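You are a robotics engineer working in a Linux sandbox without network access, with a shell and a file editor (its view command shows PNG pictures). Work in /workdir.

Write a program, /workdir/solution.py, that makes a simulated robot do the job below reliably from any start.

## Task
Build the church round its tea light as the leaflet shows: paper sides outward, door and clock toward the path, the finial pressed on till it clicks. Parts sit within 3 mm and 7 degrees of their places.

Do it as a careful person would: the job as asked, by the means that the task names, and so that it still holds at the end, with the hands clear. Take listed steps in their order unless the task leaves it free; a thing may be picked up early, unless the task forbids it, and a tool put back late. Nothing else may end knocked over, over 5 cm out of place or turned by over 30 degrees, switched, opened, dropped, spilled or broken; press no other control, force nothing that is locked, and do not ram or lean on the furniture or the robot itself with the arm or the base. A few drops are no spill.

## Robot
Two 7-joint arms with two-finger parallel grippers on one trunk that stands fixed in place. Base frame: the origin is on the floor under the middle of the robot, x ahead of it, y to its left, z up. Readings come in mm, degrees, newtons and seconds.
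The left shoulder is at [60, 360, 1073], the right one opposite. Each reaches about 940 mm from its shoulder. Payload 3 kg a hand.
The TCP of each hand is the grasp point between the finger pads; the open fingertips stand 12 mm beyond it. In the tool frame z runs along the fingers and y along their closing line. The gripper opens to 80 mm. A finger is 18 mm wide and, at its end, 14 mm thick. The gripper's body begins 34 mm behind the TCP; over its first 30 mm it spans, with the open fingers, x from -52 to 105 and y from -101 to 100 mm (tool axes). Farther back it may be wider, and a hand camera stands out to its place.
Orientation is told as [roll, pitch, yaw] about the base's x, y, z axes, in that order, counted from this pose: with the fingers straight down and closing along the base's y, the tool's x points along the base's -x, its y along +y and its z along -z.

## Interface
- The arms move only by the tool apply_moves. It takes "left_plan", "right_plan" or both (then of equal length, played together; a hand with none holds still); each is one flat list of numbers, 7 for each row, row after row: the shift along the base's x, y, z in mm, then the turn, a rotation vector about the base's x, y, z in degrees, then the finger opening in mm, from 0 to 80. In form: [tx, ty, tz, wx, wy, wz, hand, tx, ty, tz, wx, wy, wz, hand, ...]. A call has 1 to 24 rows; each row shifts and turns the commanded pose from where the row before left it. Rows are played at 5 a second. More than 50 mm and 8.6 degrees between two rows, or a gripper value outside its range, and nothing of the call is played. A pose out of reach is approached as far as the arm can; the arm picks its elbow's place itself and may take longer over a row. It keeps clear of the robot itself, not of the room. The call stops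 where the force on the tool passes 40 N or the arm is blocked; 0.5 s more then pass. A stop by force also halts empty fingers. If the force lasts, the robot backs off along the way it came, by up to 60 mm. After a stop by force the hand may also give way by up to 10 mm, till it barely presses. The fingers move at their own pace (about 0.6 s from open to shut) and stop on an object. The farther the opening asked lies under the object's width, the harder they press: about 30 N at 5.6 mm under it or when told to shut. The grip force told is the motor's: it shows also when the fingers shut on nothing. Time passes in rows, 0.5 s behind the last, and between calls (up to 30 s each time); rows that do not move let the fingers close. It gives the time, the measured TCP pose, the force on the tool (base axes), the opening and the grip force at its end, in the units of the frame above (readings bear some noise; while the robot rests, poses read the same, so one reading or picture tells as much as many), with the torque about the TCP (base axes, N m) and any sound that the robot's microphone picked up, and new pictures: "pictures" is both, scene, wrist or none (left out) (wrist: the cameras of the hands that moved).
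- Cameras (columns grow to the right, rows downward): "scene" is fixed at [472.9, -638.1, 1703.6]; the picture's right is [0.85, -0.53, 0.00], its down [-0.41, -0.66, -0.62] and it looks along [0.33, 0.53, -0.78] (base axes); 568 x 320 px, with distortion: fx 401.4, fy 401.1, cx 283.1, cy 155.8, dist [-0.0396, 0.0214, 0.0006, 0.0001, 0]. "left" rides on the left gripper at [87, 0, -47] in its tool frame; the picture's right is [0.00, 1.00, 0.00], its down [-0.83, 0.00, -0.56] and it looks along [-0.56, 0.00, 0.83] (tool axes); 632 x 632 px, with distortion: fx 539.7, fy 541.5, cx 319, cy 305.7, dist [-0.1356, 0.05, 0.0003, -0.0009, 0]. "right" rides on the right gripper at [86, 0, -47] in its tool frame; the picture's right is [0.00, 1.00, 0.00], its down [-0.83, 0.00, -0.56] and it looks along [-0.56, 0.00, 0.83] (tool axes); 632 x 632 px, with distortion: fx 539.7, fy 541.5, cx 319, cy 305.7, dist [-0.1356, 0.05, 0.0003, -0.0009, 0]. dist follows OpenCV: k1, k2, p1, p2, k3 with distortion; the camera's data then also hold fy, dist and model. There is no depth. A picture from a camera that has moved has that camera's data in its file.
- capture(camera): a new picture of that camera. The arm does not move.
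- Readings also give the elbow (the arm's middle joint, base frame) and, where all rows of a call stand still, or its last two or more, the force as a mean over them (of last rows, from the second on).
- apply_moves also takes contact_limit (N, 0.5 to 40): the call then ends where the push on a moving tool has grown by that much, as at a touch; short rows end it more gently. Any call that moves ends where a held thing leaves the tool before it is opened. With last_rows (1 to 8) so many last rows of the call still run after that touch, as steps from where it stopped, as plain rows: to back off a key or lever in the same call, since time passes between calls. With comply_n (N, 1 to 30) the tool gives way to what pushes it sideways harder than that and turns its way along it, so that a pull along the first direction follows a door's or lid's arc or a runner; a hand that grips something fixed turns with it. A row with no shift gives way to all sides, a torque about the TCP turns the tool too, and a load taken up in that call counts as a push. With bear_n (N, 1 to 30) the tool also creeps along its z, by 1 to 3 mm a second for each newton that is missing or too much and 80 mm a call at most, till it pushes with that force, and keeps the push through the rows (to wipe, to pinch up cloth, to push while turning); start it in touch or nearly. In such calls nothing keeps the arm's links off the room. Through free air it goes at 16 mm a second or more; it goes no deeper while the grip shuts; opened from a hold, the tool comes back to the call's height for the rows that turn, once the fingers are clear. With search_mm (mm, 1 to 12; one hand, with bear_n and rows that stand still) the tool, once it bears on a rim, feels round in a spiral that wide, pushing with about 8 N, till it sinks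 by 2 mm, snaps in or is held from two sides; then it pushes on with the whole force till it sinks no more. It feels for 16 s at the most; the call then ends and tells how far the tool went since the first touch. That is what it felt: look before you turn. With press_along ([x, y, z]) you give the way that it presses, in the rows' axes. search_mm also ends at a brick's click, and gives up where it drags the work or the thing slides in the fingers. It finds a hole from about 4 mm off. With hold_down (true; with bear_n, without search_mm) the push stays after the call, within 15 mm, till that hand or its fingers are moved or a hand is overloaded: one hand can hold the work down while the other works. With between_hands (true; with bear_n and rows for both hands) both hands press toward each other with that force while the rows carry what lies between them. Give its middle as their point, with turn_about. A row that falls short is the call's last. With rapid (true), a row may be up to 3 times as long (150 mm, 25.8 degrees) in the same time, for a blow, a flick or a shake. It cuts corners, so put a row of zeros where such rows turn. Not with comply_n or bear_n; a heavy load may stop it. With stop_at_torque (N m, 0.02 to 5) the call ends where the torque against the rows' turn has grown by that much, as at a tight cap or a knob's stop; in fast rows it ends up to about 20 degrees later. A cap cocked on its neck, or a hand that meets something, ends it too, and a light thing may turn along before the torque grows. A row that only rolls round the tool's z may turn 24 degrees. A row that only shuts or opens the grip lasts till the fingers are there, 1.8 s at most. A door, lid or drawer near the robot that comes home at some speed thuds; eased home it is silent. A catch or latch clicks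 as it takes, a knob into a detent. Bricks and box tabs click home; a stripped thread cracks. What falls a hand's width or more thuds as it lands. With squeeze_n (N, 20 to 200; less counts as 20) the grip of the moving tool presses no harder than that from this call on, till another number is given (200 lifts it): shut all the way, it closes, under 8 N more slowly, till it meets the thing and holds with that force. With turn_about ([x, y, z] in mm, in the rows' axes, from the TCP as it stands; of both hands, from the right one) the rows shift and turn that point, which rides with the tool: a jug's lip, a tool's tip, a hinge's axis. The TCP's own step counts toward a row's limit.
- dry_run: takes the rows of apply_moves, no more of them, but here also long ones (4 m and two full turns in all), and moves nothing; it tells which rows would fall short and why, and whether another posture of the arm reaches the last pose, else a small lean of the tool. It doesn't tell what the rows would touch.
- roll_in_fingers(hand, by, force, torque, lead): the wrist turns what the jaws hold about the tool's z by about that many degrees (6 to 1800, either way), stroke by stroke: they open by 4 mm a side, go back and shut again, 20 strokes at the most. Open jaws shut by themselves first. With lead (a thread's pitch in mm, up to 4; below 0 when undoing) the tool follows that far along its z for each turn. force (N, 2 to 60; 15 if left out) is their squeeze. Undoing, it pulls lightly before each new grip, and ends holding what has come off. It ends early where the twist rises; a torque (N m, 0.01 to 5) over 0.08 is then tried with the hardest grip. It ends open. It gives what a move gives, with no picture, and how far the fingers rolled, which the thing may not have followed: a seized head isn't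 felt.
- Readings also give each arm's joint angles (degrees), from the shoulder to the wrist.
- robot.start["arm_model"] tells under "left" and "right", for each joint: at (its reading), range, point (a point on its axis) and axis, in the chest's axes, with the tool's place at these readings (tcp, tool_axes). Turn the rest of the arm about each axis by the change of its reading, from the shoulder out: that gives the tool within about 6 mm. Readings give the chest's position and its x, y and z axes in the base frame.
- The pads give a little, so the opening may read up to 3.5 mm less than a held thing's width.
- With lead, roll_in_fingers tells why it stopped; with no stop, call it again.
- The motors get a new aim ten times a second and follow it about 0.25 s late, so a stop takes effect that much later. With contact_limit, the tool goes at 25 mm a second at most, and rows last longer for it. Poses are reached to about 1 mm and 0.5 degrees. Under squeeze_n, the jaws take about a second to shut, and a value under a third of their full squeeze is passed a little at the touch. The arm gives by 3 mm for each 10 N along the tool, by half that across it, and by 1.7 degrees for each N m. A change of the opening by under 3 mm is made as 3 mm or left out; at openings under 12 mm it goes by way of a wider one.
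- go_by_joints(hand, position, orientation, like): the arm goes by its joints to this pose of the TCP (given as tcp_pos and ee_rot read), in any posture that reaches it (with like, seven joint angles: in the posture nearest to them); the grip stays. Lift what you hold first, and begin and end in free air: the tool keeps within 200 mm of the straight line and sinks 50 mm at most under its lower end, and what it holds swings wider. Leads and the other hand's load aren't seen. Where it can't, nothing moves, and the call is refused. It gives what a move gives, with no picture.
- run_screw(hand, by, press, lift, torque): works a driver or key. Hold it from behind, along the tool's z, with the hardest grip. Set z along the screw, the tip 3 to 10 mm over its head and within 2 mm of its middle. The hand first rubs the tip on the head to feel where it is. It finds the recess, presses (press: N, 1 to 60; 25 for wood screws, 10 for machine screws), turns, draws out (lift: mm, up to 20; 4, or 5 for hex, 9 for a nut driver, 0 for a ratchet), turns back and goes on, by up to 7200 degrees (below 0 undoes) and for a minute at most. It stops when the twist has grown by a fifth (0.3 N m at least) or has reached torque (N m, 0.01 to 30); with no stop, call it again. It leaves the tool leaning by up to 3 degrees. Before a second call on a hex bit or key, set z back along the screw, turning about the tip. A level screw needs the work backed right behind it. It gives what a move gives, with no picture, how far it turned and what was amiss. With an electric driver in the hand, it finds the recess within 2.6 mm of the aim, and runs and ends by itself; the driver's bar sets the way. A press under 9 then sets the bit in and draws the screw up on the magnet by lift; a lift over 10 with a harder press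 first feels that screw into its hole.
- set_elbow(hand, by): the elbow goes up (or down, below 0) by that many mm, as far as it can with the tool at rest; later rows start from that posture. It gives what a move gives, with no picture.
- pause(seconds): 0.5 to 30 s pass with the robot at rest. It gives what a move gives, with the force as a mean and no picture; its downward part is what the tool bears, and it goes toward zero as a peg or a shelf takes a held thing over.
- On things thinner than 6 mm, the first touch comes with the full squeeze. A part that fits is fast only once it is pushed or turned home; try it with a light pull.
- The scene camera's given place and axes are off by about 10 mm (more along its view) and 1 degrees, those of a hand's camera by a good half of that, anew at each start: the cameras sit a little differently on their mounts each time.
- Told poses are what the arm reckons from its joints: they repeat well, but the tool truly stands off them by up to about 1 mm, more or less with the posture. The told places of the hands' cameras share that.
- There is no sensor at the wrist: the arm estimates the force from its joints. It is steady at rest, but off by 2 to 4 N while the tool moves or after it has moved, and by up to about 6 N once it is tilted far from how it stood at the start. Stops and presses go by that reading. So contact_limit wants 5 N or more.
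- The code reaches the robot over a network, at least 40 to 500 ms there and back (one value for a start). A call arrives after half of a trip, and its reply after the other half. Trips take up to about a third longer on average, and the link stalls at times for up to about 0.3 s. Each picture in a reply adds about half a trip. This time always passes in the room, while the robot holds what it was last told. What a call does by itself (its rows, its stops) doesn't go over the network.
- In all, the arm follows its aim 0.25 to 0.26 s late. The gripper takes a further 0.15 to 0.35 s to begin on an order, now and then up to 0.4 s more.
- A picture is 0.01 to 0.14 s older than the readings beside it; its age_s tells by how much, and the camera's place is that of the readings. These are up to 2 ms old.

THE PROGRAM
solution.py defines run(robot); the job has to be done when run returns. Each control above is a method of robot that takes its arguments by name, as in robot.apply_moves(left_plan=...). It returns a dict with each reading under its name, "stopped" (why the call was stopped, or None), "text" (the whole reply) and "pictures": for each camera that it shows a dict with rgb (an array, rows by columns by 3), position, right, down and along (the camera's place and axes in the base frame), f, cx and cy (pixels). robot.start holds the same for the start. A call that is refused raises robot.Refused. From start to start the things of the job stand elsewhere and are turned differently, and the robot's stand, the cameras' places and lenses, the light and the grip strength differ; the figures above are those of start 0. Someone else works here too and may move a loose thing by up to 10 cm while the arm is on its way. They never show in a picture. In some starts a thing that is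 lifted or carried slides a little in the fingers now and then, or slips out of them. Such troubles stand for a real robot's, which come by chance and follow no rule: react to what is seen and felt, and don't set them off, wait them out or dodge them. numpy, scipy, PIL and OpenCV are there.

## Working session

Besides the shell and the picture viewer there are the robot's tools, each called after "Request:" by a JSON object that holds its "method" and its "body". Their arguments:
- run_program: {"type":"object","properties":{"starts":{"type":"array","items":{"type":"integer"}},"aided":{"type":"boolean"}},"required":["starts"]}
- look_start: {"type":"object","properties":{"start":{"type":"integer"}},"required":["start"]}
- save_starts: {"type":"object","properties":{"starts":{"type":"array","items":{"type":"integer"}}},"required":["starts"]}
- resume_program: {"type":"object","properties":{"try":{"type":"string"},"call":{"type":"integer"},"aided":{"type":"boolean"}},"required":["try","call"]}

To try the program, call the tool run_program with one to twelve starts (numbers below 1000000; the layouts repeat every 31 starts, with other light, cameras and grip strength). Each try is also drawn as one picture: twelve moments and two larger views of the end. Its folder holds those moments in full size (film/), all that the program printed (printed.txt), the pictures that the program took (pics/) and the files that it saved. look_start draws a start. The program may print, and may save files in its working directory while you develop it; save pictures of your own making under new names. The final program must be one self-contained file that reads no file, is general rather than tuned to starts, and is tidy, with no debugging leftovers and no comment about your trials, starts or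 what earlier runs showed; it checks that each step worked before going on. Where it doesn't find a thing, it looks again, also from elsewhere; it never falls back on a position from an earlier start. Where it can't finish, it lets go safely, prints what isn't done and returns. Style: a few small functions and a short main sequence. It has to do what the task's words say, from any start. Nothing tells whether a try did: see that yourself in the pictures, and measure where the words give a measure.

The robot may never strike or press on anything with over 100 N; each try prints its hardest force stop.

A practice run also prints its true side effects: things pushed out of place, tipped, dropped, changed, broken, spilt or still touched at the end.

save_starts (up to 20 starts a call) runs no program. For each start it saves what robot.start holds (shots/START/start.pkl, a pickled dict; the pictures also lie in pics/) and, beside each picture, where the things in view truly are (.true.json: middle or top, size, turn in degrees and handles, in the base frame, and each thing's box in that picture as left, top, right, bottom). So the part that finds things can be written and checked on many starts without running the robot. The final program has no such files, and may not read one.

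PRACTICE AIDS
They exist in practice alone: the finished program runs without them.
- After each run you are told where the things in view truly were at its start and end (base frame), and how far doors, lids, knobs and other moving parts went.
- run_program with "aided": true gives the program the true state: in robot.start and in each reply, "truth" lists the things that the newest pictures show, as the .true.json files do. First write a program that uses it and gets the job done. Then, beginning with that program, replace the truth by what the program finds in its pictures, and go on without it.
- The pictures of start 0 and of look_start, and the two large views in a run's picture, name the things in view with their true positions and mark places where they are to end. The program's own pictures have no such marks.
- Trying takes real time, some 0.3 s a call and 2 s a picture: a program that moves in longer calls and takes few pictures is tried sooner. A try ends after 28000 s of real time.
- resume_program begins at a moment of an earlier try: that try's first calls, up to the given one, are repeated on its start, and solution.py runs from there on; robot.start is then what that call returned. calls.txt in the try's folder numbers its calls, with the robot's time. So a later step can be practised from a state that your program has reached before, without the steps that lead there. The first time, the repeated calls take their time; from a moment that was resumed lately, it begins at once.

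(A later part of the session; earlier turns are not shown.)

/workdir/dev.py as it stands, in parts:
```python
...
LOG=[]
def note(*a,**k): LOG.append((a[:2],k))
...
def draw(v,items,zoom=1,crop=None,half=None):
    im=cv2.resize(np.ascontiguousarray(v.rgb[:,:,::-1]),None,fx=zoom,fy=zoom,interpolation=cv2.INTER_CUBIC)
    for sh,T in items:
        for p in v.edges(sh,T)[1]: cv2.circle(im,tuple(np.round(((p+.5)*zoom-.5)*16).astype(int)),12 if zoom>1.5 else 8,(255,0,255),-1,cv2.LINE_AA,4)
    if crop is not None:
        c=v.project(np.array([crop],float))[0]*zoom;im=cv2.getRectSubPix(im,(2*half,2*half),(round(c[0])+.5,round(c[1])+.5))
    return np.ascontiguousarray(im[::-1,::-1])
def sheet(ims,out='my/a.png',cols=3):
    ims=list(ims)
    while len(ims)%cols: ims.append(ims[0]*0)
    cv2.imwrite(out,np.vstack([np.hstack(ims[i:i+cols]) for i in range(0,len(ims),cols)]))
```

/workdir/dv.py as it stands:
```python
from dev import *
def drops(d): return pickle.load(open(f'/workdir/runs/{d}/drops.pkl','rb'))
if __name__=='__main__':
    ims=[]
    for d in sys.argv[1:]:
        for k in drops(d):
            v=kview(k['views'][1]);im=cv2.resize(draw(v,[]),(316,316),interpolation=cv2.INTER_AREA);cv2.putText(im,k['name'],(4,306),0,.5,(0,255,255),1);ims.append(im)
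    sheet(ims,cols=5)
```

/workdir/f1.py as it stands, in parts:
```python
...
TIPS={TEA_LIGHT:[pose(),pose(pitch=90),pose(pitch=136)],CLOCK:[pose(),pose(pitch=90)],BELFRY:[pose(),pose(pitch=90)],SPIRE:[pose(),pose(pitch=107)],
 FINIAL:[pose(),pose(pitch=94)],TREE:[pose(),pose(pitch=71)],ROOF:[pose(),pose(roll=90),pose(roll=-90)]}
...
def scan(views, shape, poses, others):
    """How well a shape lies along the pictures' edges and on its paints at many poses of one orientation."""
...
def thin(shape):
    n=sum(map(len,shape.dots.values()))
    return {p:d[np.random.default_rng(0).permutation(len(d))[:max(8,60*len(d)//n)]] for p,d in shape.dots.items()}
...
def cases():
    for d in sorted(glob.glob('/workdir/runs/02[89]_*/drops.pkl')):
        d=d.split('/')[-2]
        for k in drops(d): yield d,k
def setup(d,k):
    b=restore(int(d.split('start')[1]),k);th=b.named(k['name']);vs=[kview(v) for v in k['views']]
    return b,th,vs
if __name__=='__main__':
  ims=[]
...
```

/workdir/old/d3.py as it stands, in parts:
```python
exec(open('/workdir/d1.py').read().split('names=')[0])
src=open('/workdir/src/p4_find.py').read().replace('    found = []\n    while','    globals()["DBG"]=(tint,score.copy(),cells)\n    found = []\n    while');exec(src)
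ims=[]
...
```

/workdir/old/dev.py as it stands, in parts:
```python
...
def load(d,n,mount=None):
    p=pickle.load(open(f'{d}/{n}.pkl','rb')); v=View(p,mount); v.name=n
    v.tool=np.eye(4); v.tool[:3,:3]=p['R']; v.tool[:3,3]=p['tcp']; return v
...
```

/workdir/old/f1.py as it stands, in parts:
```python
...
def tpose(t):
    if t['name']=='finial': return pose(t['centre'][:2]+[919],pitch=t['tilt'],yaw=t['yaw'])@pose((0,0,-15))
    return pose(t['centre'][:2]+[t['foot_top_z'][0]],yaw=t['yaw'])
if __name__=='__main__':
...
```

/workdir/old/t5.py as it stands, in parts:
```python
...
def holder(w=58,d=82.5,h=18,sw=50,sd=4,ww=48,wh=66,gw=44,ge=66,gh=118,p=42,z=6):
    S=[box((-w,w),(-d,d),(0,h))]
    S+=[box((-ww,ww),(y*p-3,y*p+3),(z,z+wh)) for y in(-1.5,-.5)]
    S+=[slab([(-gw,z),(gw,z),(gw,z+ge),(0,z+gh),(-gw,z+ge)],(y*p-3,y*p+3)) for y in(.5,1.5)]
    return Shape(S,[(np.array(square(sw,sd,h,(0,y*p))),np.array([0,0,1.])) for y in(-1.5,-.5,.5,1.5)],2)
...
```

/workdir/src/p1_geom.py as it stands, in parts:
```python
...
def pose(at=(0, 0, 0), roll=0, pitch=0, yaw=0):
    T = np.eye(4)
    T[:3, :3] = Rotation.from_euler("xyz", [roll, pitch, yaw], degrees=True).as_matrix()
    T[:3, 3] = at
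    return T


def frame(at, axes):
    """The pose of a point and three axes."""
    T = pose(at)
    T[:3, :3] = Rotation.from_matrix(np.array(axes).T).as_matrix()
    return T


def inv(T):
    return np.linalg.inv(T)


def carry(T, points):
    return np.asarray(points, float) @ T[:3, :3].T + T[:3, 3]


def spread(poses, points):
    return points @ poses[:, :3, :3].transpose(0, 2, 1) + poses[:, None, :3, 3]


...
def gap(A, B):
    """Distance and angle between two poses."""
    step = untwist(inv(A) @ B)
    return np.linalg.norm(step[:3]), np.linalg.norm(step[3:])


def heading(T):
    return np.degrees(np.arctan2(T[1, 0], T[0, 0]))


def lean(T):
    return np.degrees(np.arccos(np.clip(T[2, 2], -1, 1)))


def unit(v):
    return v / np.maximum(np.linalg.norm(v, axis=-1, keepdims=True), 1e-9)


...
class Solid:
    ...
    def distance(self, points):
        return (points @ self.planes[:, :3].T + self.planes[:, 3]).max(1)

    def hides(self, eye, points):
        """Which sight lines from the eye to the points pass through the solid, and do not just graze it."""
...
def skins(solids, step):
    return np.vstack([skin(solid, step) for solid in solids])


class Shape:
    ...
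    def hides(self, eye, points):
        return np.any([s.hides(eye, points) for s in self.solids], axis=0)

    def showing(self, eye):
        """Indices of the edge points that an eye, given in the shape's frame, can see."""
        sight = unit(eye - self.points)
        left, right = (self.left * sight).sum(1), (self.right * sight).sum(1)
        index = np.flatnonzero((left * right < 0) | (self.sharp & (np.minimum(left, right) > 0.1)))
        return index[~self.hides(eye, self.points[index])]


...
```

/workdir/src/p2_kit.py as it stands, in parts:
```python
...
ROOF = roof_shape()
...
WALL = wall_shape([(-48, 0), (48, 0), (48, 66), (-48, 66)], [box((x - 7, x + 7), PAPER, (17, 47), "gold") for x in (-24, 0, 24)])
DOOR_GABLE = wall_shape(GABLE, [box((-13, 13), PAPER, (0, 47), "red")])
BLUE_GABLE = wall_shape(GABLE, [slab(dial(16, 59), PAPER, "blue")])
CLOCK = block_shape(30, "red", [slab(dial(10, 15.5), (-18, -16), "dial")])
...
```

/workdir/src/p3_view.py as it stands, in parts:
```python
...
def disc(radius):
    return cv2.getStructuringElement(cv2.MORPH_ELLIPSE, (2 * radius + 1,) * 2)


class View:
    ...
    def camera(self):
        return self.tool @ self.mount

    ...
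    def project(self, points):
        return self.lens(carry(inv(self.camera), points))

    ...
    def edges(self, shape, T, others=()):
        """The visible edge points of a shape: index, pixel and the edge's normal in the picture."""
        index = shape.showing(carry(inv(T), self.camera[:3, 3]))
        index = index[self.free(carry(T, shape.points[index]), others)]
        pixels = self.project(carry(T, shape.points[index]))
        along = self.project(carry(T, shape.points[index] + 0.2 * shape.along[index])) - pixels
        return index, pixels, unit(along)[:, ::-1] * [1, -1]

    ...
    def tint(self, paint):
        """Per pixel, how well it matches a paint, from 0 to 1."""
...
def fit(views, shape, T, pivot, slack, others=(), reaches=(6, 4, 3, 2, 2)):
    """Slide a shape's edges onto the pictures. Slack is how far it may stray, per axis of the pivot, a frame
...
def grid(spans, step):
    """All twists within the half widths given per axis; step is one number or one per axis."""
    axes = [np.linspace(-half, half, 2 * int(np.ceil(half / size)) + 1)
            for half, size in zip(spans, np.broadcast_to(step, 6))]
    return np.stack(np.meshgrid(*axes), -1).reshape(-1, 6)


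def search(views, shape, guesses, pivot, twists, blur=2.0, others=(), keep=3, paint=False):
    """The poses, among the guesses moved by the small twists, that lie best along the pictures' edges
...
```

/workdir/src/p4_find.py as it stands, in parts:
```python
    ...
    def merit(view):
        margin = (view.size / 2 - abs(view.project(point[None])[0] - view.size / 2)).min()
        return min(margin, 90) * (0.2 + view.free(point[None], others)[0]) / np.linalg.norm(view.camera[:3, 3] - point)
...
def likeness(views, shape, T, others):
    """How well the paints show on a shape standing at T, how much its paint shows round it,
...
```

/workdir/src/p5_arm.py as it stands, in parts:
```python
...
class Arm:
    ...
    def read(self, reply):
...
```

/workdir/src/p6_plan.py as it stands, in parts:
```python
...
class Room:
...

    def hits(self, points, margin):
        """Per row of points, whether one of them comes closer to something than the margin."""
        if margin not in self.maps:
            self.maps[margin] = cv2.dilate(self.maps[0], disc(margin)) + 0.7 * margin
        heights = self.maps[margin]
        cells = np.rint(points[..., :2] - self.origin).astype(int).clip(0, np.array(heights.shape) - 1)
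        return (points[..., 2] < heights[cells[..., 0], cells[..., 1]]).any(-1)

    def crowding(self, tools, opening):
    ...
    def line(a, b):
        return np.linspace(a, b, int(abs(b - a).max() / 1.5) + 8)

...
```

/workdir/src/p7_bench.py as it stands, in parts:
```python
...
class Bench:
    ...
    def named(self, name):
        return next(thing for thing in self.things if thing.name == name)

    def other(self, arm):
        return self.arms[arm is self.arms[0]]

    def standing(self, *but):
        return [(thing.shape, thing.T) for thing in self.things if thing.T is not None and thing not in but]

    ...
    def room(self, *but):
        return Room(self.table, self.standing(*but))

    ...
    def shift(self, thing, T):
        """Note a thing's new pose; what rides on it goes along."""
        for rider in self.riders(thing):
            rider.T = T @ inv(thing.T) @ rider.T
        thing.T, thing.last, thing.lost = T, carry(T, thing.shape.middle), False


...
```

```bash
cd /workdir && cat > f0.py <<'E'
from f1 import *
# true poses of the dropped parts, from the truth's centre and tilt
out={};ims=[]
for i,(d,k) in enumerate(cases()):
    b,th,vs=setup(d,k);t=k['true'];sh=th.shape
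    if t is None or t['centre'][2]<900: continue
    others=b.standing()+[(s,T) for (dd,j),(n,s,T) in ((kk,(v[0],b.named(v[0]).shape,v[1])) for kk,v in out.items()) if dd==d]
    pivot=pose(sh.middle)
    if t['tilt']==0: G=[pose(t['centre'],yaw=t['yaw'])@pose(-sh.middle)]
    else:
        sp=range(0,360,30) if th.flat or sh is ROOF else (0,90,180,270) if sh is CLOCK else (0,)
        G=[pose(t['centre'],0,t['tilt'],y)@pose(yaw=s)@pose(-sh.middle) for y in range(0,360,10) for s in sp]
        G=sorted(G,key=lambda T:-scan(vs[1:],sh,T[None],others)[0])[:10]
        G=[search(vs,sh,[T],pivot,grid((1,1,1,12,12,12),(1,1,1,3,3,3)),2.5,others,1,True)[0] for T in G]
    R=[fit(vs,sh,T,pivot,(.3,.3,.3,3,3,3) if t['tilt'] else (.3,)*6,others) for T in G]
    R=[(s+likeness(vs,sh,T,others)[0],s,T) for T,s in R];m,s,T=max(R,key=first)
    out[d,i]=(k['name'],T);print(i,k['name'][-6:],f"{s:.2f} {m-s:.2f} {lean(T):.0f}/{t['tilt']}",end=' | ',flush=True)
    if t['tilt'] or th.flat and t['foot_top_z'][0]>920: im=draw(vs[1],[(sh,T)],1,t['centre'],120);cv2.putText(im,str(i),(3,15),0,.5,(0,255,255));ims.append(im)
pickle.dump(out,open('my/fallen.pkl','wb'));sheet(ims,cols=7)
E
time python3 f0.py
```

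```text
0  light 0.92 0.69 0/0 | 1 w wall 0.97 0.92 0/0 | 2  gable 0.94 0.66 90/90 | 3  gable 0.94 0.92 0/0 | 4  block 0.88 0.68 0/0 | 6 spire 0.93 0.86 107/107 | 7 t tree 0.71 0.81 71/71 | 8 d tree 0.67 0.85 75/75 | 9 roof 0.83 0.85 10/10 | 10  light 0.91 0.67 0/0 | 11  gable 0.96 0.85 0/0 | 12  gable 0.88 0.83 0/0 | 13  block 0.87 0.72 0/0 | 14 belfry 0.96 0.88 90/90 | 15 spire 0.93 0.86 107/107 | 16 t tree 0.69 0.77 71/71 | 17 d tree 0.63 0.77 0/0 | 18 roof 0.88 0.82 10/10 | 19  light 0.94 0.68 0/0 | 20 w wall 0.95 0.85 0/0 | 21  gable 0.90 0.82 0/0 | 22  gable 0.92 0.75 89/90 | 23  block 0.95 0.90 90/90 | 24 belfry 0.96 0.80 0/0 | 25 d tree 0.69 0.84 71/71 | 26 roof 0.94 0.85 10/10 | 27  light 0.86 0.69 0/0 | 28  gable 0.97 0.87 0/0 | 29  gable 0.88 0.73 0/0 | 30  block 0.88 0.80 0/0 | 31 belfry 0.88 0.77 0/0 | 32 spire 0.80 0.77 0/0 | 33 t tree 0.75 0.83 71/71 | 34 d tree 0.73 0.69 71/71 | 35  light 0.91 0.70 0/0 | 36 w wall 0.97 0.98 36/37 | 37  gable 0.96 0.63 0/0 | 38  block 0.87 0.78 0/0 | 39 belfry 0.92 0.81 0/0 | 40 spire 0.92 0.84 107/107 | 41 t tree 0.73 0.71 71/71 | 42 d tree 0.68 0.64 72/71 | 43 roof 0.90 0.86 0/0 | 44  light 0.93 0.71 0/0 | 45  light 0.92 0.72 0/0 | 46  gable 0.96 0.55 23/23 | 47 w wall 0.95 0.87 0/0 | 48  block 0.97 0.76 0/0 | 49 belfry 0.96 0.78 0/0 | 50 t tree 0.70 0.83 71/71 | 51 d tree 0.70 0.79 71/71 | 52 roof 0.92 0.87 0/0 | 
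real	3m11.782s
user	4m49.065s
sys	0m17.240s
```

View /workdir/my/a.png

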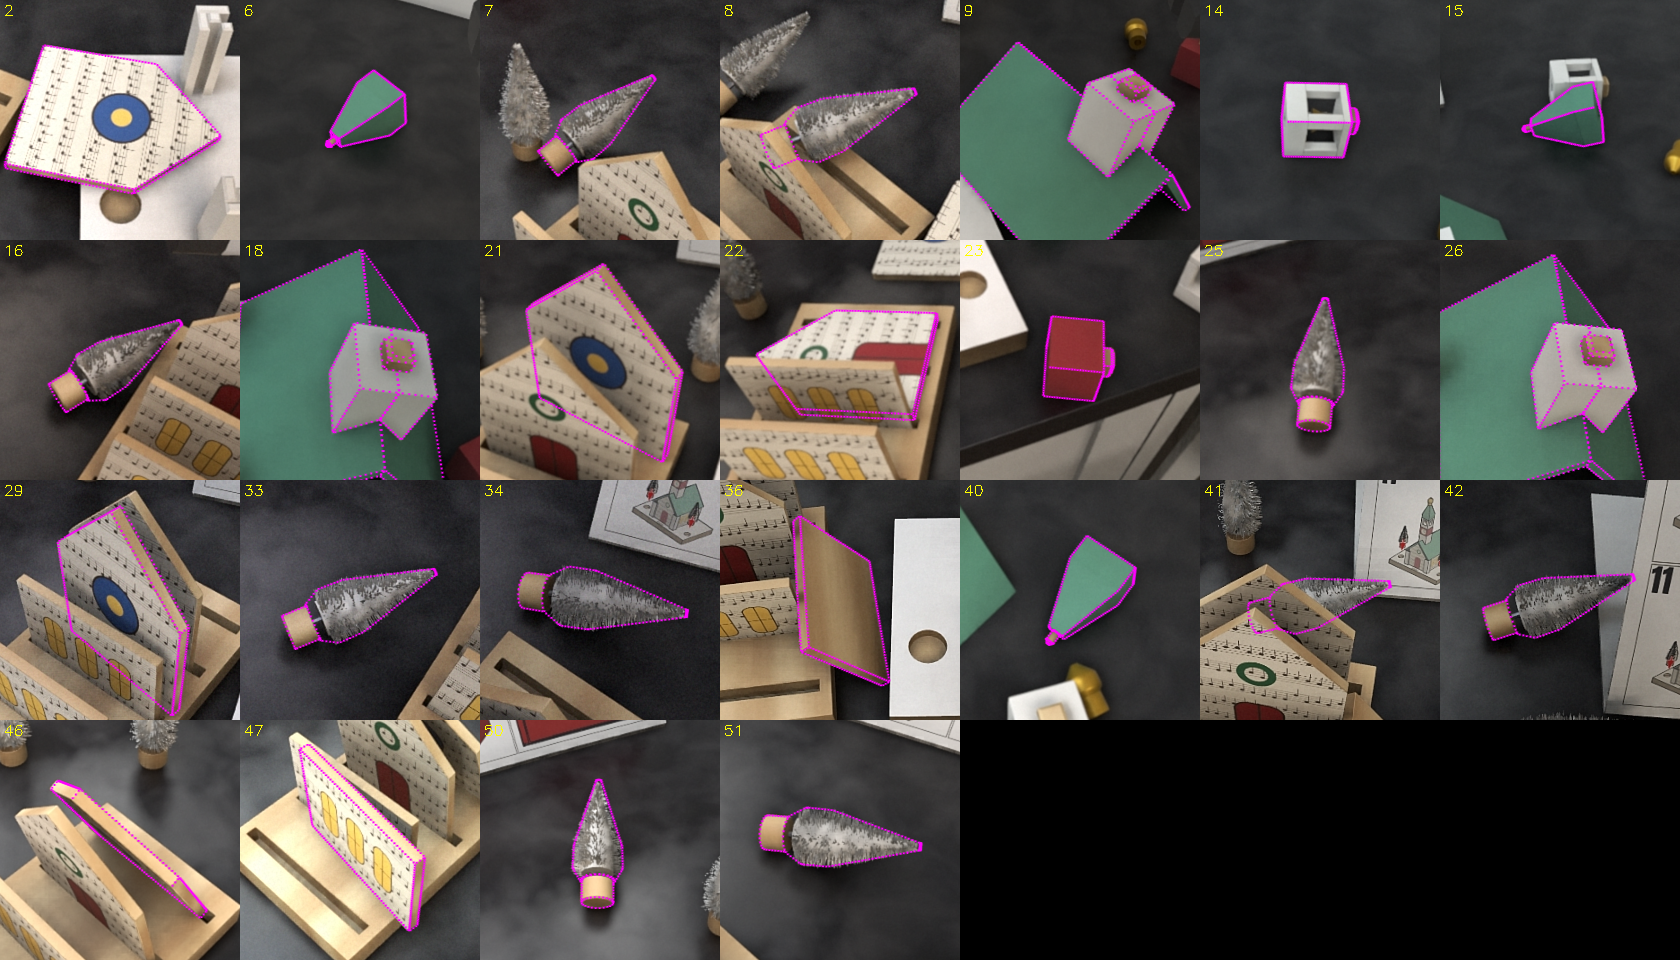

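```bash
cd /workdir && cat > f2.py <<'E'
import os;os.environ['OMP_NUM_THREADS']=os.environ['OPENBLAS_NUM_THREADS']='1'
from f1 import *
cv2.setNumThreads(1)
TRUE=pickle.load(open('my/fallen.pkl','rb'))
def setup2(i,d,k):
    b,th,vs=setup(d,k)
    for (dd,j),(n,T) in TRUE.items():
        if dd==d and j<i: b.shift(b.named(n),T)
    return b,th,vs,TRUE.get((d,i),(0,None))[1]
def fresh_grain(view,others,blur=4):
    known=np.zeros(view.rgb.shape[:2],np.uint8)
    for j,(shape,T) in enumerate(others):
        _,px,n=view.edges(shape,T,others[:j]+others[j+1:])
        for p,a in zip(px,n[:,::-1]*[1,-1]*shape.step):
            cv2.line(known,tuple(np.rint(p-a).astype(int)),tuple(np.rint(p+a).astype(int)),1,5)
    return cv2.GaussianBlur(view.grain(0.5)*(1-known[...,None]),(0,0),blur)*blur/1.5
def scan2(views,grains,shape,poses):
    out=np.zeros((3,len(poses)));T=poses.mean(0)
    for view,fg in zip(views,grains):
        def pixels(points): return view.project(spread(poses, points).reshape(-1, 3)).reshape(len(poses), -1, 2)
        def sample(image, where): return cv2.remap(image, where.astype(np.float32), None, cv2.INTER_NEAREST)
        eye = carry(inv(T), view.camera[:3, 3]);index = shape.showing(eye);index = index[::len(index) // 36 + 1]
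        where = pixels(shape.points[index]);y, x = unit(pixels(shape.points[index] + shape.along[index]) - where).transpose(2, 0, 1)
        for n,g in enumerate((view.grain(4),fg)):
            grain = sample(g, where);out[n]+= (grain[..., 0] * (x * x - y * y) - grain[..., 1] * 2 * x * y).mean(1)
        shown = {p: d[~shape.hides(eye, d)] for p, d in thin(shape).items()};shown = {p: d for p, d in shown.items() if len(d)}
        out[2]+=sum(sample(view.tint(p), pixels(d)).mean(1)*len(d)**.5 for p, d in shown.items())/sum(len(d)**.5 for d in shown.values())
    return out/len(views)
def symgap(th,A,B):
    sh=th.shape;d=np.linalg.norm(carry(A,sh.middle)-carry(B,sh.middle))
    if th.flat: return d,min(gap(A@pose(yaw=y,roll=r),B)[1] for y in(0,180) for r in ((0,180) if sh is WALL else (0,)))
    if sh is ROOF: return d,gap(A,B)[1]
    return d,(np.degrees(np.arccos(np.clip(A[:3,2]@B[:3,2],-1,1))) if len(th.turns)>4 else min(gap(A@pose(yaw=y),B)[1] for y in(0,90,180,270)))
if __name__=='__main__':
  for i,(d,k) in enumerate(cases()):
    if not any(a in k['name'] or a==str(i) for a in sys.argv[1:]): continue
    b,th,vs,TT=setup2(i,d,k)
    if TT is None or (not th.flat and lean(TT)<5 and i%3): continue
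    vs=vs[1:];shape=th.shape;room=b.room();others=b.standing();G=[fresh_grain(v,others) for v in vs]
    centre=np.r_[k['last'][:2],0];m=carry(TT,shape.middle)*[1,1,0]
    if np.linalg.norm(m-centre)>120: centre=m+unit(centre-m)*120
    cells=grid((135,135,0,0,0,0),6)[:,:3];cells=cells[np.linalg.norm(cells,axis=1)<135]+centre;R=[]
    H=room.maps[0];step=30 if np.ptp(shape.corners,axis=0).max()<70 else 15
    def hts(P): c=np.rint(P[...,:2]-room.origin).astype(int).clip(0,np.array(H.shape)-1);return H[c[...,0],c[...,1]]
    for tip in TIPS[shape]:
      for sunk in ((0,12) if th.flat and abs(tip[2,1])<.01 else (0,)):
        for yaw in np.arange(0,360/(4 if shape is CLOCK else len(th.turns)) if lean(tip)<1 else 360,step):
            poses=np.tile(pose(yaw=yaw+heading(b.holder.T))@tip@pose(-shape.middle),(len(cells),1,1));poses[:,:3,3]+=cells
            P=spread(poses,skins(shape.solids,8));h=hts(P);dz=(np.minimum(h,room.table+20)-P[...,2]).max(1)-sunk;poses[:,2,3]+=dz
            pen=((h>P[...,2]+dz[:,None]+3)&(h>room.table+22)).mean(1)
            R.append((poses[0],dz.astype('f4'),np.vstack([scan2(vs,G,shape,poses),pen]).astype('f4')))
    pickle.dump((cells,R),open(f'/tmp/scan{i}.pkl','wb'))
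E
(python3 f2.py wall "door" tree > /tmp/o1 2>&1) & time python3 f2.py "blue" spire roof belfry block light > /tmp/o2 2>&1; wait; cat /tmp/o1 /tmp/o2; ls /tmp/scan*.pkl | wc -l
cat > f3.py <<'E'
from f2 import *
W=[(1,0,1,0),(0,1,1,0),(0,1,.5,0),(0,1,.5,2),(0,1,.25,2),(.5,.5,.5,2),(0,1,1,3),(0,1,0,2)]
def hyps(th,cells,R,w):
    out=[]
    for P,dz,S in R:
        s=S[0]*w[0]+S[1]*w[1]+S[2]*w[2]-np.minimum(S[3]*w[3],.3);j=s.argmax();T=P.copy();T[:2,3]+=(cells[j]-cells[0])[:2];T[2,3]+=dz[j]-dz[0];out.append((s[j],T))
    return sorted(out,key=first,reverse=True)
if __name__=='__main__':
  for i,(d,k) in enumerate(cases()):
    if not os.path.exists(f'/tmp/scan{i}.pkl'): continue
    b,th,vs,TT=setup2(i,d,k);cells,R=pickle.load(open(f'/tmp/scan{i}.pkl','rb'));row=[]
    for w in W:
        g=[symgap(th,T,TT) for s,T in hyps(th,cells,R,w)[:60]];row.append(next((n for n,(a,c) in enumerate(g) if a<10 and c<22),99))
    print(i,th.name[-6:],round(lean(TT)),*row,end=' | ' if not th.flat else '\n')
E
python3 f3.py
```

```text
39
0  light 0 2 2 0 0 0 0 2 0 | 1 w wall 0 0 0 0 0 0 0 0 0
2  gable 90 0 0 0 0 0 0 0 0
3  gable 0 1 0 0 0 0 0 0 0
6 spire 107 0 0 0 0 0 0 0 0 | 7 t tree 71 0 0 0 0 1 0 0 4 | 8 d tree 75 0 0 0 0 0 0 0 0 | 9 roof 10 99 99 99 99 99 99 99 99 | 11  gable 0 0 0 0 0 0 0 0 0
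12  gable 0 0 0 0 0 0 0 0 0
14 belfry 90 0 0 0 0 0 0 0 0 | 15 spire 107 4 2 2 2 1 2 2 99 | 16 t tree 71 0 0 0 0 0 0 0 0 | 18 roof 10 99 99 99 99 99 99 99 99 | 20 w wall 0 0 0 0 0 0 0 0 0
21  gable 0 29 11 0 0 0 1 2 0
22  gable 89 0 0 0 0 0 0 0 0
23  block 90 2 2 2 2 2 2 2 0 | 24 belfry 0 0 0 0 0 0 0 0 0 | 25 d tree 71 0 0 0 0 0 0 0 0 | 26 roof 10 99 99 99 99 99 99 99 99 | 27  light 0 5 5 5 5 5 5 5 5 | 28  gable 0 2 0 0 0 0 0 0 0
29  gable 0 2 2 2 2 1 2 2 1
30  block 0 1 1 2 2 2 2 1 2 | 33 t tree 71 0 0 0 0 0 0 0 0 | 34 d tree 71 0 0 0 0 0 0 0 0 | 36 w wall 36 6 13 16 12 17 3 9 21
37  gable 0 5 0 0 0 0 0 0 0
39 belfry 0 0 0 0 0 0 0 0 0 | 40 spire 107 99 99 99 99 99 99 99 99 | 41 t tree 71 0 0 0 0 0 0 0 0 | 42 d tree 72 0 0 0 0 0 0 0 1 | 45  light 0 0 0 0 0 0 0 0 0 | 46  gable 23 3 3 1 1 1 2 1 1
47 w wall 0 0 0 0 0 0 0 0 0
48  block 0 0 0 0 0 0 0 0 0 | 50 t tree 71 0 0 0 0 0 0 0 0 | 51 d tree 71 0 0 0 0 0 0 0 0 | 
real	2m50.005s
user	2m43.965s
sys	0m2.972s
```

```bash
cd /workdir && sed -i 's/^W=.*/W=[(1,0,.5,0),(1,0,.5,2),(1,0,.5,4),(1,0,.25,4),(.5,.5,.5,4)]/' f3.py && python3 f3.py | tr '\n' '|'; cat > /tmp/v.py <<'E'
from f3 import *
ims=[]
for i,(d,k) in enumerate(cases()):
    if i not in(40,36,27): continue
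    b,th,vs,TT=setup2(i,d,k);cells,R=pickle.load(open(f'/tmp/scan{i}.pkl','rb'))
    ims.append(cv2.resize(draw(vs[1],[(th.shape,T) for s,T in hyps(th,cells,R,(1,0,.5,2))[:4]]),(500,500)))
sheet(ims)
E
cp /tmp/v.py v.py; python3 v.py
```

```text
0  light 0 0 0 0 0 0 | 1 w wall 0 0 0 0 1 0|2  gable 90 0 0 0 0 0|3  gable 0 1 0 0 0 0|6 spire 107 0 0 0 0 0 | 7 t tree 71 1 0 0 3 0 | 8 d tree 75 0 0 0 0 0 | 9 roof 10 99 99 99 99 99 | 11  gable 0 0 0 0 0 0|12  gable 0 0 0 0 0 0|14 belfry 90 0 0 0 0 0 | 15 spire 107 2 2 2 1 2 | 16 t tree 71 0 0 0 0 0 | 18 roof 10 99 99 99 99 99 | 20 w wall 0 0 0 0 0 0|21  gable 0 10 5 5 3 1|22  gable 89 0 0 0 0 0|23  block 90 2 2 2 2 2 | 24 belfry 0 0 0 0 0 0 | 25 d tree 71 0 0 0 0 0 | 26 roof 10 99 99 99 99 99 | 27  light 0 5 5 5 5 5 | 28  gable 0 0 0 0 0 0|29  gable 0 2 2 2 2 2|30  block 0 2 2 2 2 2 | 33 t tree 71 0 0 0 0 0 | 34 d tree 71 0 0 0 0 0 | 36 w wall 36 7 3 3 5 3|37  gable 0 0 0 0 0 0|39 belfry 0 0 0 0 0 0 | 40 spire 107 99 99 99 99 99 | 41 t tree 71 0 0 0 0 0 | 42 d tree 72 0 0 0 0 0 | 45  light 0 0 0 0 0 0 | 46  gable 23 3 2 2 2 2|47 w wall 0 0 0 0 0 0|48  block 0 0 0 0 0 0 | 50 t tree 71 0 0 0 0 0 | 51 d tree 71 0 0 0 0 0 | 
```

View /workdir/my/a.png

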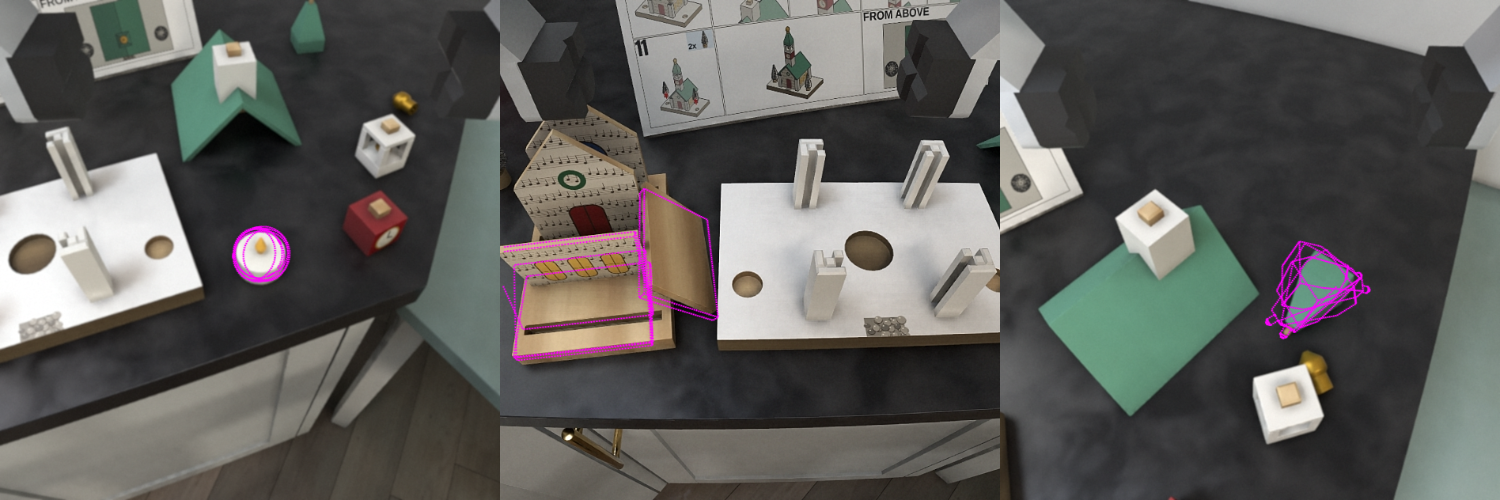

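```bash
cd /workdir && python3 - <<'E'
def sub(f,a,b):
    s=open(f).read();assert s.count(a)==1,(f,a,s.count(a));open(f,'w').write(s.replace(a,b))
s=open('src/p4_find.py').read()
s+='''

def scan(views, shape, poses):
    """How well a shape lies along the pictures' edges and on its paints, at many poses that differ by a shift."""
    def pixels(view, points):
        return view.project(spread(poses, points).reshape(-1, 3)).reshape(len(poses), -1, 2).astype(np.float32)

    total = 0
    for view in views:
        eye = carry(inv(poses.mean(0)), view.camera[:3, 3])
        index = shape.showing(eye)
        index = index[::len(index) // 36 + 1]
        where = pixels(view, shape.points[index])
        x, y = unit(pixels(view, shape.points[index] + shape.along[index]) - where).transpose(2, 0, 1)
        grain = cv2.remap(view.grain(4), where, None, cv2.INTER_NEAREST)
        shown = {paint: dots[~shape.hides(eye, dots)] for paint, dots in shape.dots.items()}
        tints = [cv2.remap(view.tint(paint), pixels(view, dots[::int(len(dots) ** 0.6)]), None, cv2.INTER_NEAREST)
                 for paint, dots in shown.items() if len(dots)]
        total += (grain[..., 0] * (y * y - x * x) - grain[..., 1] * 2 * x * y).mean(1) + np.hstack(tints).mean(1) / 2
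    return total / len(views)


def landings(views, shape, turn, cells, room):
    """The two best poses, with their scores, of a shape that is turned so and has come down over one of the cells."""
    poses = np.tile(turn @ pose(-shape.middle), (len(cells), 1, 1))
    poses[:, :3, 3] += cells
    points = spread(poses, skins(shape.solids, 8))
    heights = room.heights(points, 0)
    drop = (np.minimum(heights, room.table + 20) - points[..., 2]).max(1) + turn[2, 3]
    poses[:, 2, 3] += drop
    buried = (heights > np.maximum(points[..., 2] + drop[:, None] + 3, room.table + 22)).mean(1)
    scores = scan(views, shape, poses) - np.minimum(3 * buried, 0.5)
    elsewhere = np.linalg.norm(cells - cells[scores.argmax()], axis=1) > 25
    return [(scores[i], poses[i]) for i in (scores.argmax(), np.where(elsewhere, scores, -9).argmax())]


def settle(views, shape, T, room, others):
    """A rough pose refined, as it lies level or, if that fits clearly better, as it leans; and its merit."""
    pivot, found = pose(shape.middle) @ frame((0, 0, 0), T[:3, :3]), []
    for spans, steps, slack, bonus in (((6, 6, 0, 0, 0, 10), 2, (3, 3, 0.3, 0.01, 0.01, 3), 0.04),
                                       ((4, 4, 9, 10, 10, 10), (2, 2, 3, 5, 5, 5), [3] * 6, 0)):
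        start = search(views, shape, [T], pivot, grid(spans, steps), 2.5, others, 1, True)[0]
        fitted, share = fit(views, shape, start, pivot, slack, others, (8, 6, 4, 3, 2, 2))
        paint, halo, sight = likeness(views, shape, fitted, others)
        points = carry(fitted, skins(shape.solids, 4))
        depth = np.min([solid.distance(carry(inv(at), points)) for other, at in others for solid in other.solids], 0)
        buried = np.mean((depth < -1.5) & (points[:, 2] > room.table + 21) | (points[:, 2] < room.table - 3))
        note("settle", "", parts=(share, paint, halo, sight, buried), T=fitted)
        found.append(((2 * share + paint - halo) / 3 * min(1, sight / 0.4) - 3 * buried + bonus, fitted))
    return max(found, key=first)


def rummage(views, shape, turns, centre, room, others):
    """The best pose, and its merit, of a shape that has fallen near centre and lies about in one of the turns."""
    cells = grid((140, 140, 0, 0, 0, 0), 6)[:, :3]
    cells = cells[np.linalg.norm(cells, axis=1) < 140] + centre * [1, 1, 0]
    rough = sorted((pair for turn in turns for pair in landings(views, shape, turn, cells, room)), key=first)
    return max((settle(views, shape, T, room, others) for _, T in rough[-14:]), key=first)
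'''
open('src/p4_find.py','w').write(s)
sub('src/p6_plan.py','''    def hits(self, points, margin):
        """Per row of points, whether one of them comes closer to something than the margin."""
        if margin not in self.maps:
            self.maps[margin] = cv2.dilate(self.maps[0], disc(margin)) + 0.7 * margin
        heights = self.maps[margin]
        cells = np.rint(points[..., :2] - self.origin).astype(int).clip(0, np.array(heights.shape) - 1)
        return (points[..., 2] < heights[cells[..., 0], cells[..., 1]]).any(-1)
''','''    def heights(self, points, margin):
        """The heights under points, with all things grown by the margin."""
        if margin not in self.maps:
            self.maps[margin] = cv2.dilate(self.maps[0], disc(margin)) + 0.7 * margin
        cells = np.rint(points[..., :2] - self.origin).astype(int).clip(0, np.array(self.maps[0].shape) - 1)
        return self.maps[margin][cells[..., 0], cells[..., 1]]

    def hits(self, points, margin):
        """Per row of points, whether one of them comes closer to something than the margin."""
        return (points[..., 2] < self.heights(points, margin)).any(-1)
''')
E
cat > f4.py <<'E'
from f2 import *
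import dev
for w in(WALL,DOOR_GABLE,BLUE_GABLE): TIPS[w]=[pose(roll=r) for r in (-22,22,-45,45,-68,68,-90,90)]+[pose((0,0,z),pitch=p) for p in(0,-20,20) for z in(0,-12)]
TIPS[ROOF]=[pose()]
if __name__=='__main__':
  res={}
  for i,(d,k) in enumerate(cases()):
    if not any(a in k['name'] or a==str(i) for a in sys.argv[2:]): continue
    b,th,vs,TT=setup2(i,d,k)
    if TT is None or (not th.flat and lean(TT)<5 and i%3): continue
    shape=th.shape;centre=np.r_[k['last'][:2],0];m=carry(TT,shape.middle)*[1,1,0]
    if np.linalg.norm(m-centre)>120: centre=m+unit(centre-m)*120
    n=4 if shape is CLOCK else len(th.turns);t0=time.time();LOG.clear()
    turns=[pose(yaw=heading(b.holder.T)+y)@tip for tip in TIPS[shape] for y in range(0,360//n if lean(tip)<1 else 360,15)]
    m,T=dev.rummage(vs[1:],shape,turns,centre,b.room(),b.standing());g=symgap(th,T,TT)
    L=[(np.array(kk['parts']),symgap(th,kk['T'],TT)) for a,kk in LOG if a[0]=='settle'];res[i]=L
    F=[((2*p[0]+p[1]-p[2])/3*min(1,p[3]/.4)-3*p[4]) for p,gg in L if gg[0]>8 or gg[1]>15]
    print(i,th.name[-6:],round(lean(TT)),f"m{m:.2f} err {g[0]:.1f} {g[1]:.1f} false {max(F+[0]):.2f} {time.time()-t0:.0f}s",flush=True)
  pickle.dump(res,open(f'/tmp/res{sys.argv[1]}.pkl','wb'))
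E
(python3 f4.py a wall "door" roof > /tmp/o1 2>&1) & time python3 f4.py b "blue" spire tree belfry block light > /tmp/o2 2>&1; wait; cat /tmp/o1 /tmp/o2
```

```text
1 w wall 0 m1.00 err 0.2 0.2 false 0.88 32s
3  gable 0 m0.97 err 0.1 0.1 false 0.58 31s
9 roof 10 m0.59 err 5.0 4.3 false 0.52 18s
11  gable 0 m0.94 err 0.2 0.1 false 0.60 29s
18 roof 10 m0.88 err 0.3 0.1 false 0.52 17s
20 w wall 0 m0.96 err 0.4 0.1 false 0.53 25s
22  gable 89 m0.68 err 12.1 0.7 false 0.64 28s
26 roof 10 m0.90 err 0.1 0.1 false 0.45 14s
28  gable 0 m0.96 err 0.2 0.1 false 0.61 25s
36 w wall 36 m0.95 err 0.4 0.2 false 0.69 22s
47 w wall 0 m0.98 err 0.2 0.3 false 0.66 23s
0  light 0 m0.88 err 0.1 0.0 false 0.50 14s
2  gable 90 m0.83 err 0.4 0.1 false 0.75 32s
6 spire 107 m0.94 err 0.2 0.5 false 0.34 13s
7 t tree 71 m0.72 err 0.3 0.2 false 0.54 11s
8 d tree 75 m0.68 err 0.1 0.2 false 0.45 11s
12  gable 0 m0.94 err 0.9 0.2 false 0.85 29s
14 belfry 90 m0.97 err 0.1 0.3 false 0.72 13s
15 spire 107 m0.94 err 0.5 0.5 false 0.43 12s
16 t tree 71 m0.74 err 0.6 0.2 false 0.45 11s
21  gable 0 m0.91 err 0.1 0.1 false 0.77 27s
23  block 90 m0.90 err 0.1 0.1 false 0.74 12s
24 belfry 0 m0.94 err 0.1 0.4 false 0.57 11s
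25 d tree 71 m0.76 err 0.4 0.5 false 0.42 9s
27  light 0 m0.85 err 0.2 0.1 false 0.45 10s
29  gable 0 m0.87 err 0.1 0.1 false 0.60 25s
30  block 0 m0.87 err 0.1 0.4 false 0.49 11s
33 t tree 71 m0.71 err 1.6 1.0 false 0.43 10s
34 d tree 71 m0.67 err 1.4 0.2 false 0.40 8s
37  gable 0 m0.88 err 0.1 0.2 false 0.76 23s
39 belfry 0 m0.93 err 0.2 0.2 false 0.52 9s
40 spire 107 m0.83 err 0.8 1.2 false 0.32 11s
41 t tree 71 m0.68 err 0.4 0.4 false 0.38 12s
42 d tree 72 m0.61 err 1.3 0.7 false 0.42 12s
45  light 0 m0.89 err 0.1 0.1 false 0.49 12s
46  gable 23 m0.73 err 0.5 0.3 false 0.61 30s
48  block 0 m0.91 err 0.3 0.3 false 0.57 13s
50 t tree 71 m0.79 err 1.5 0.3 false 0.36 13s
51 d tree 71 m0.72 err 0.3 0.0 false 0.41 10s
real	6m54.361s
user	10m25.658s
sys	0m43.581s
```

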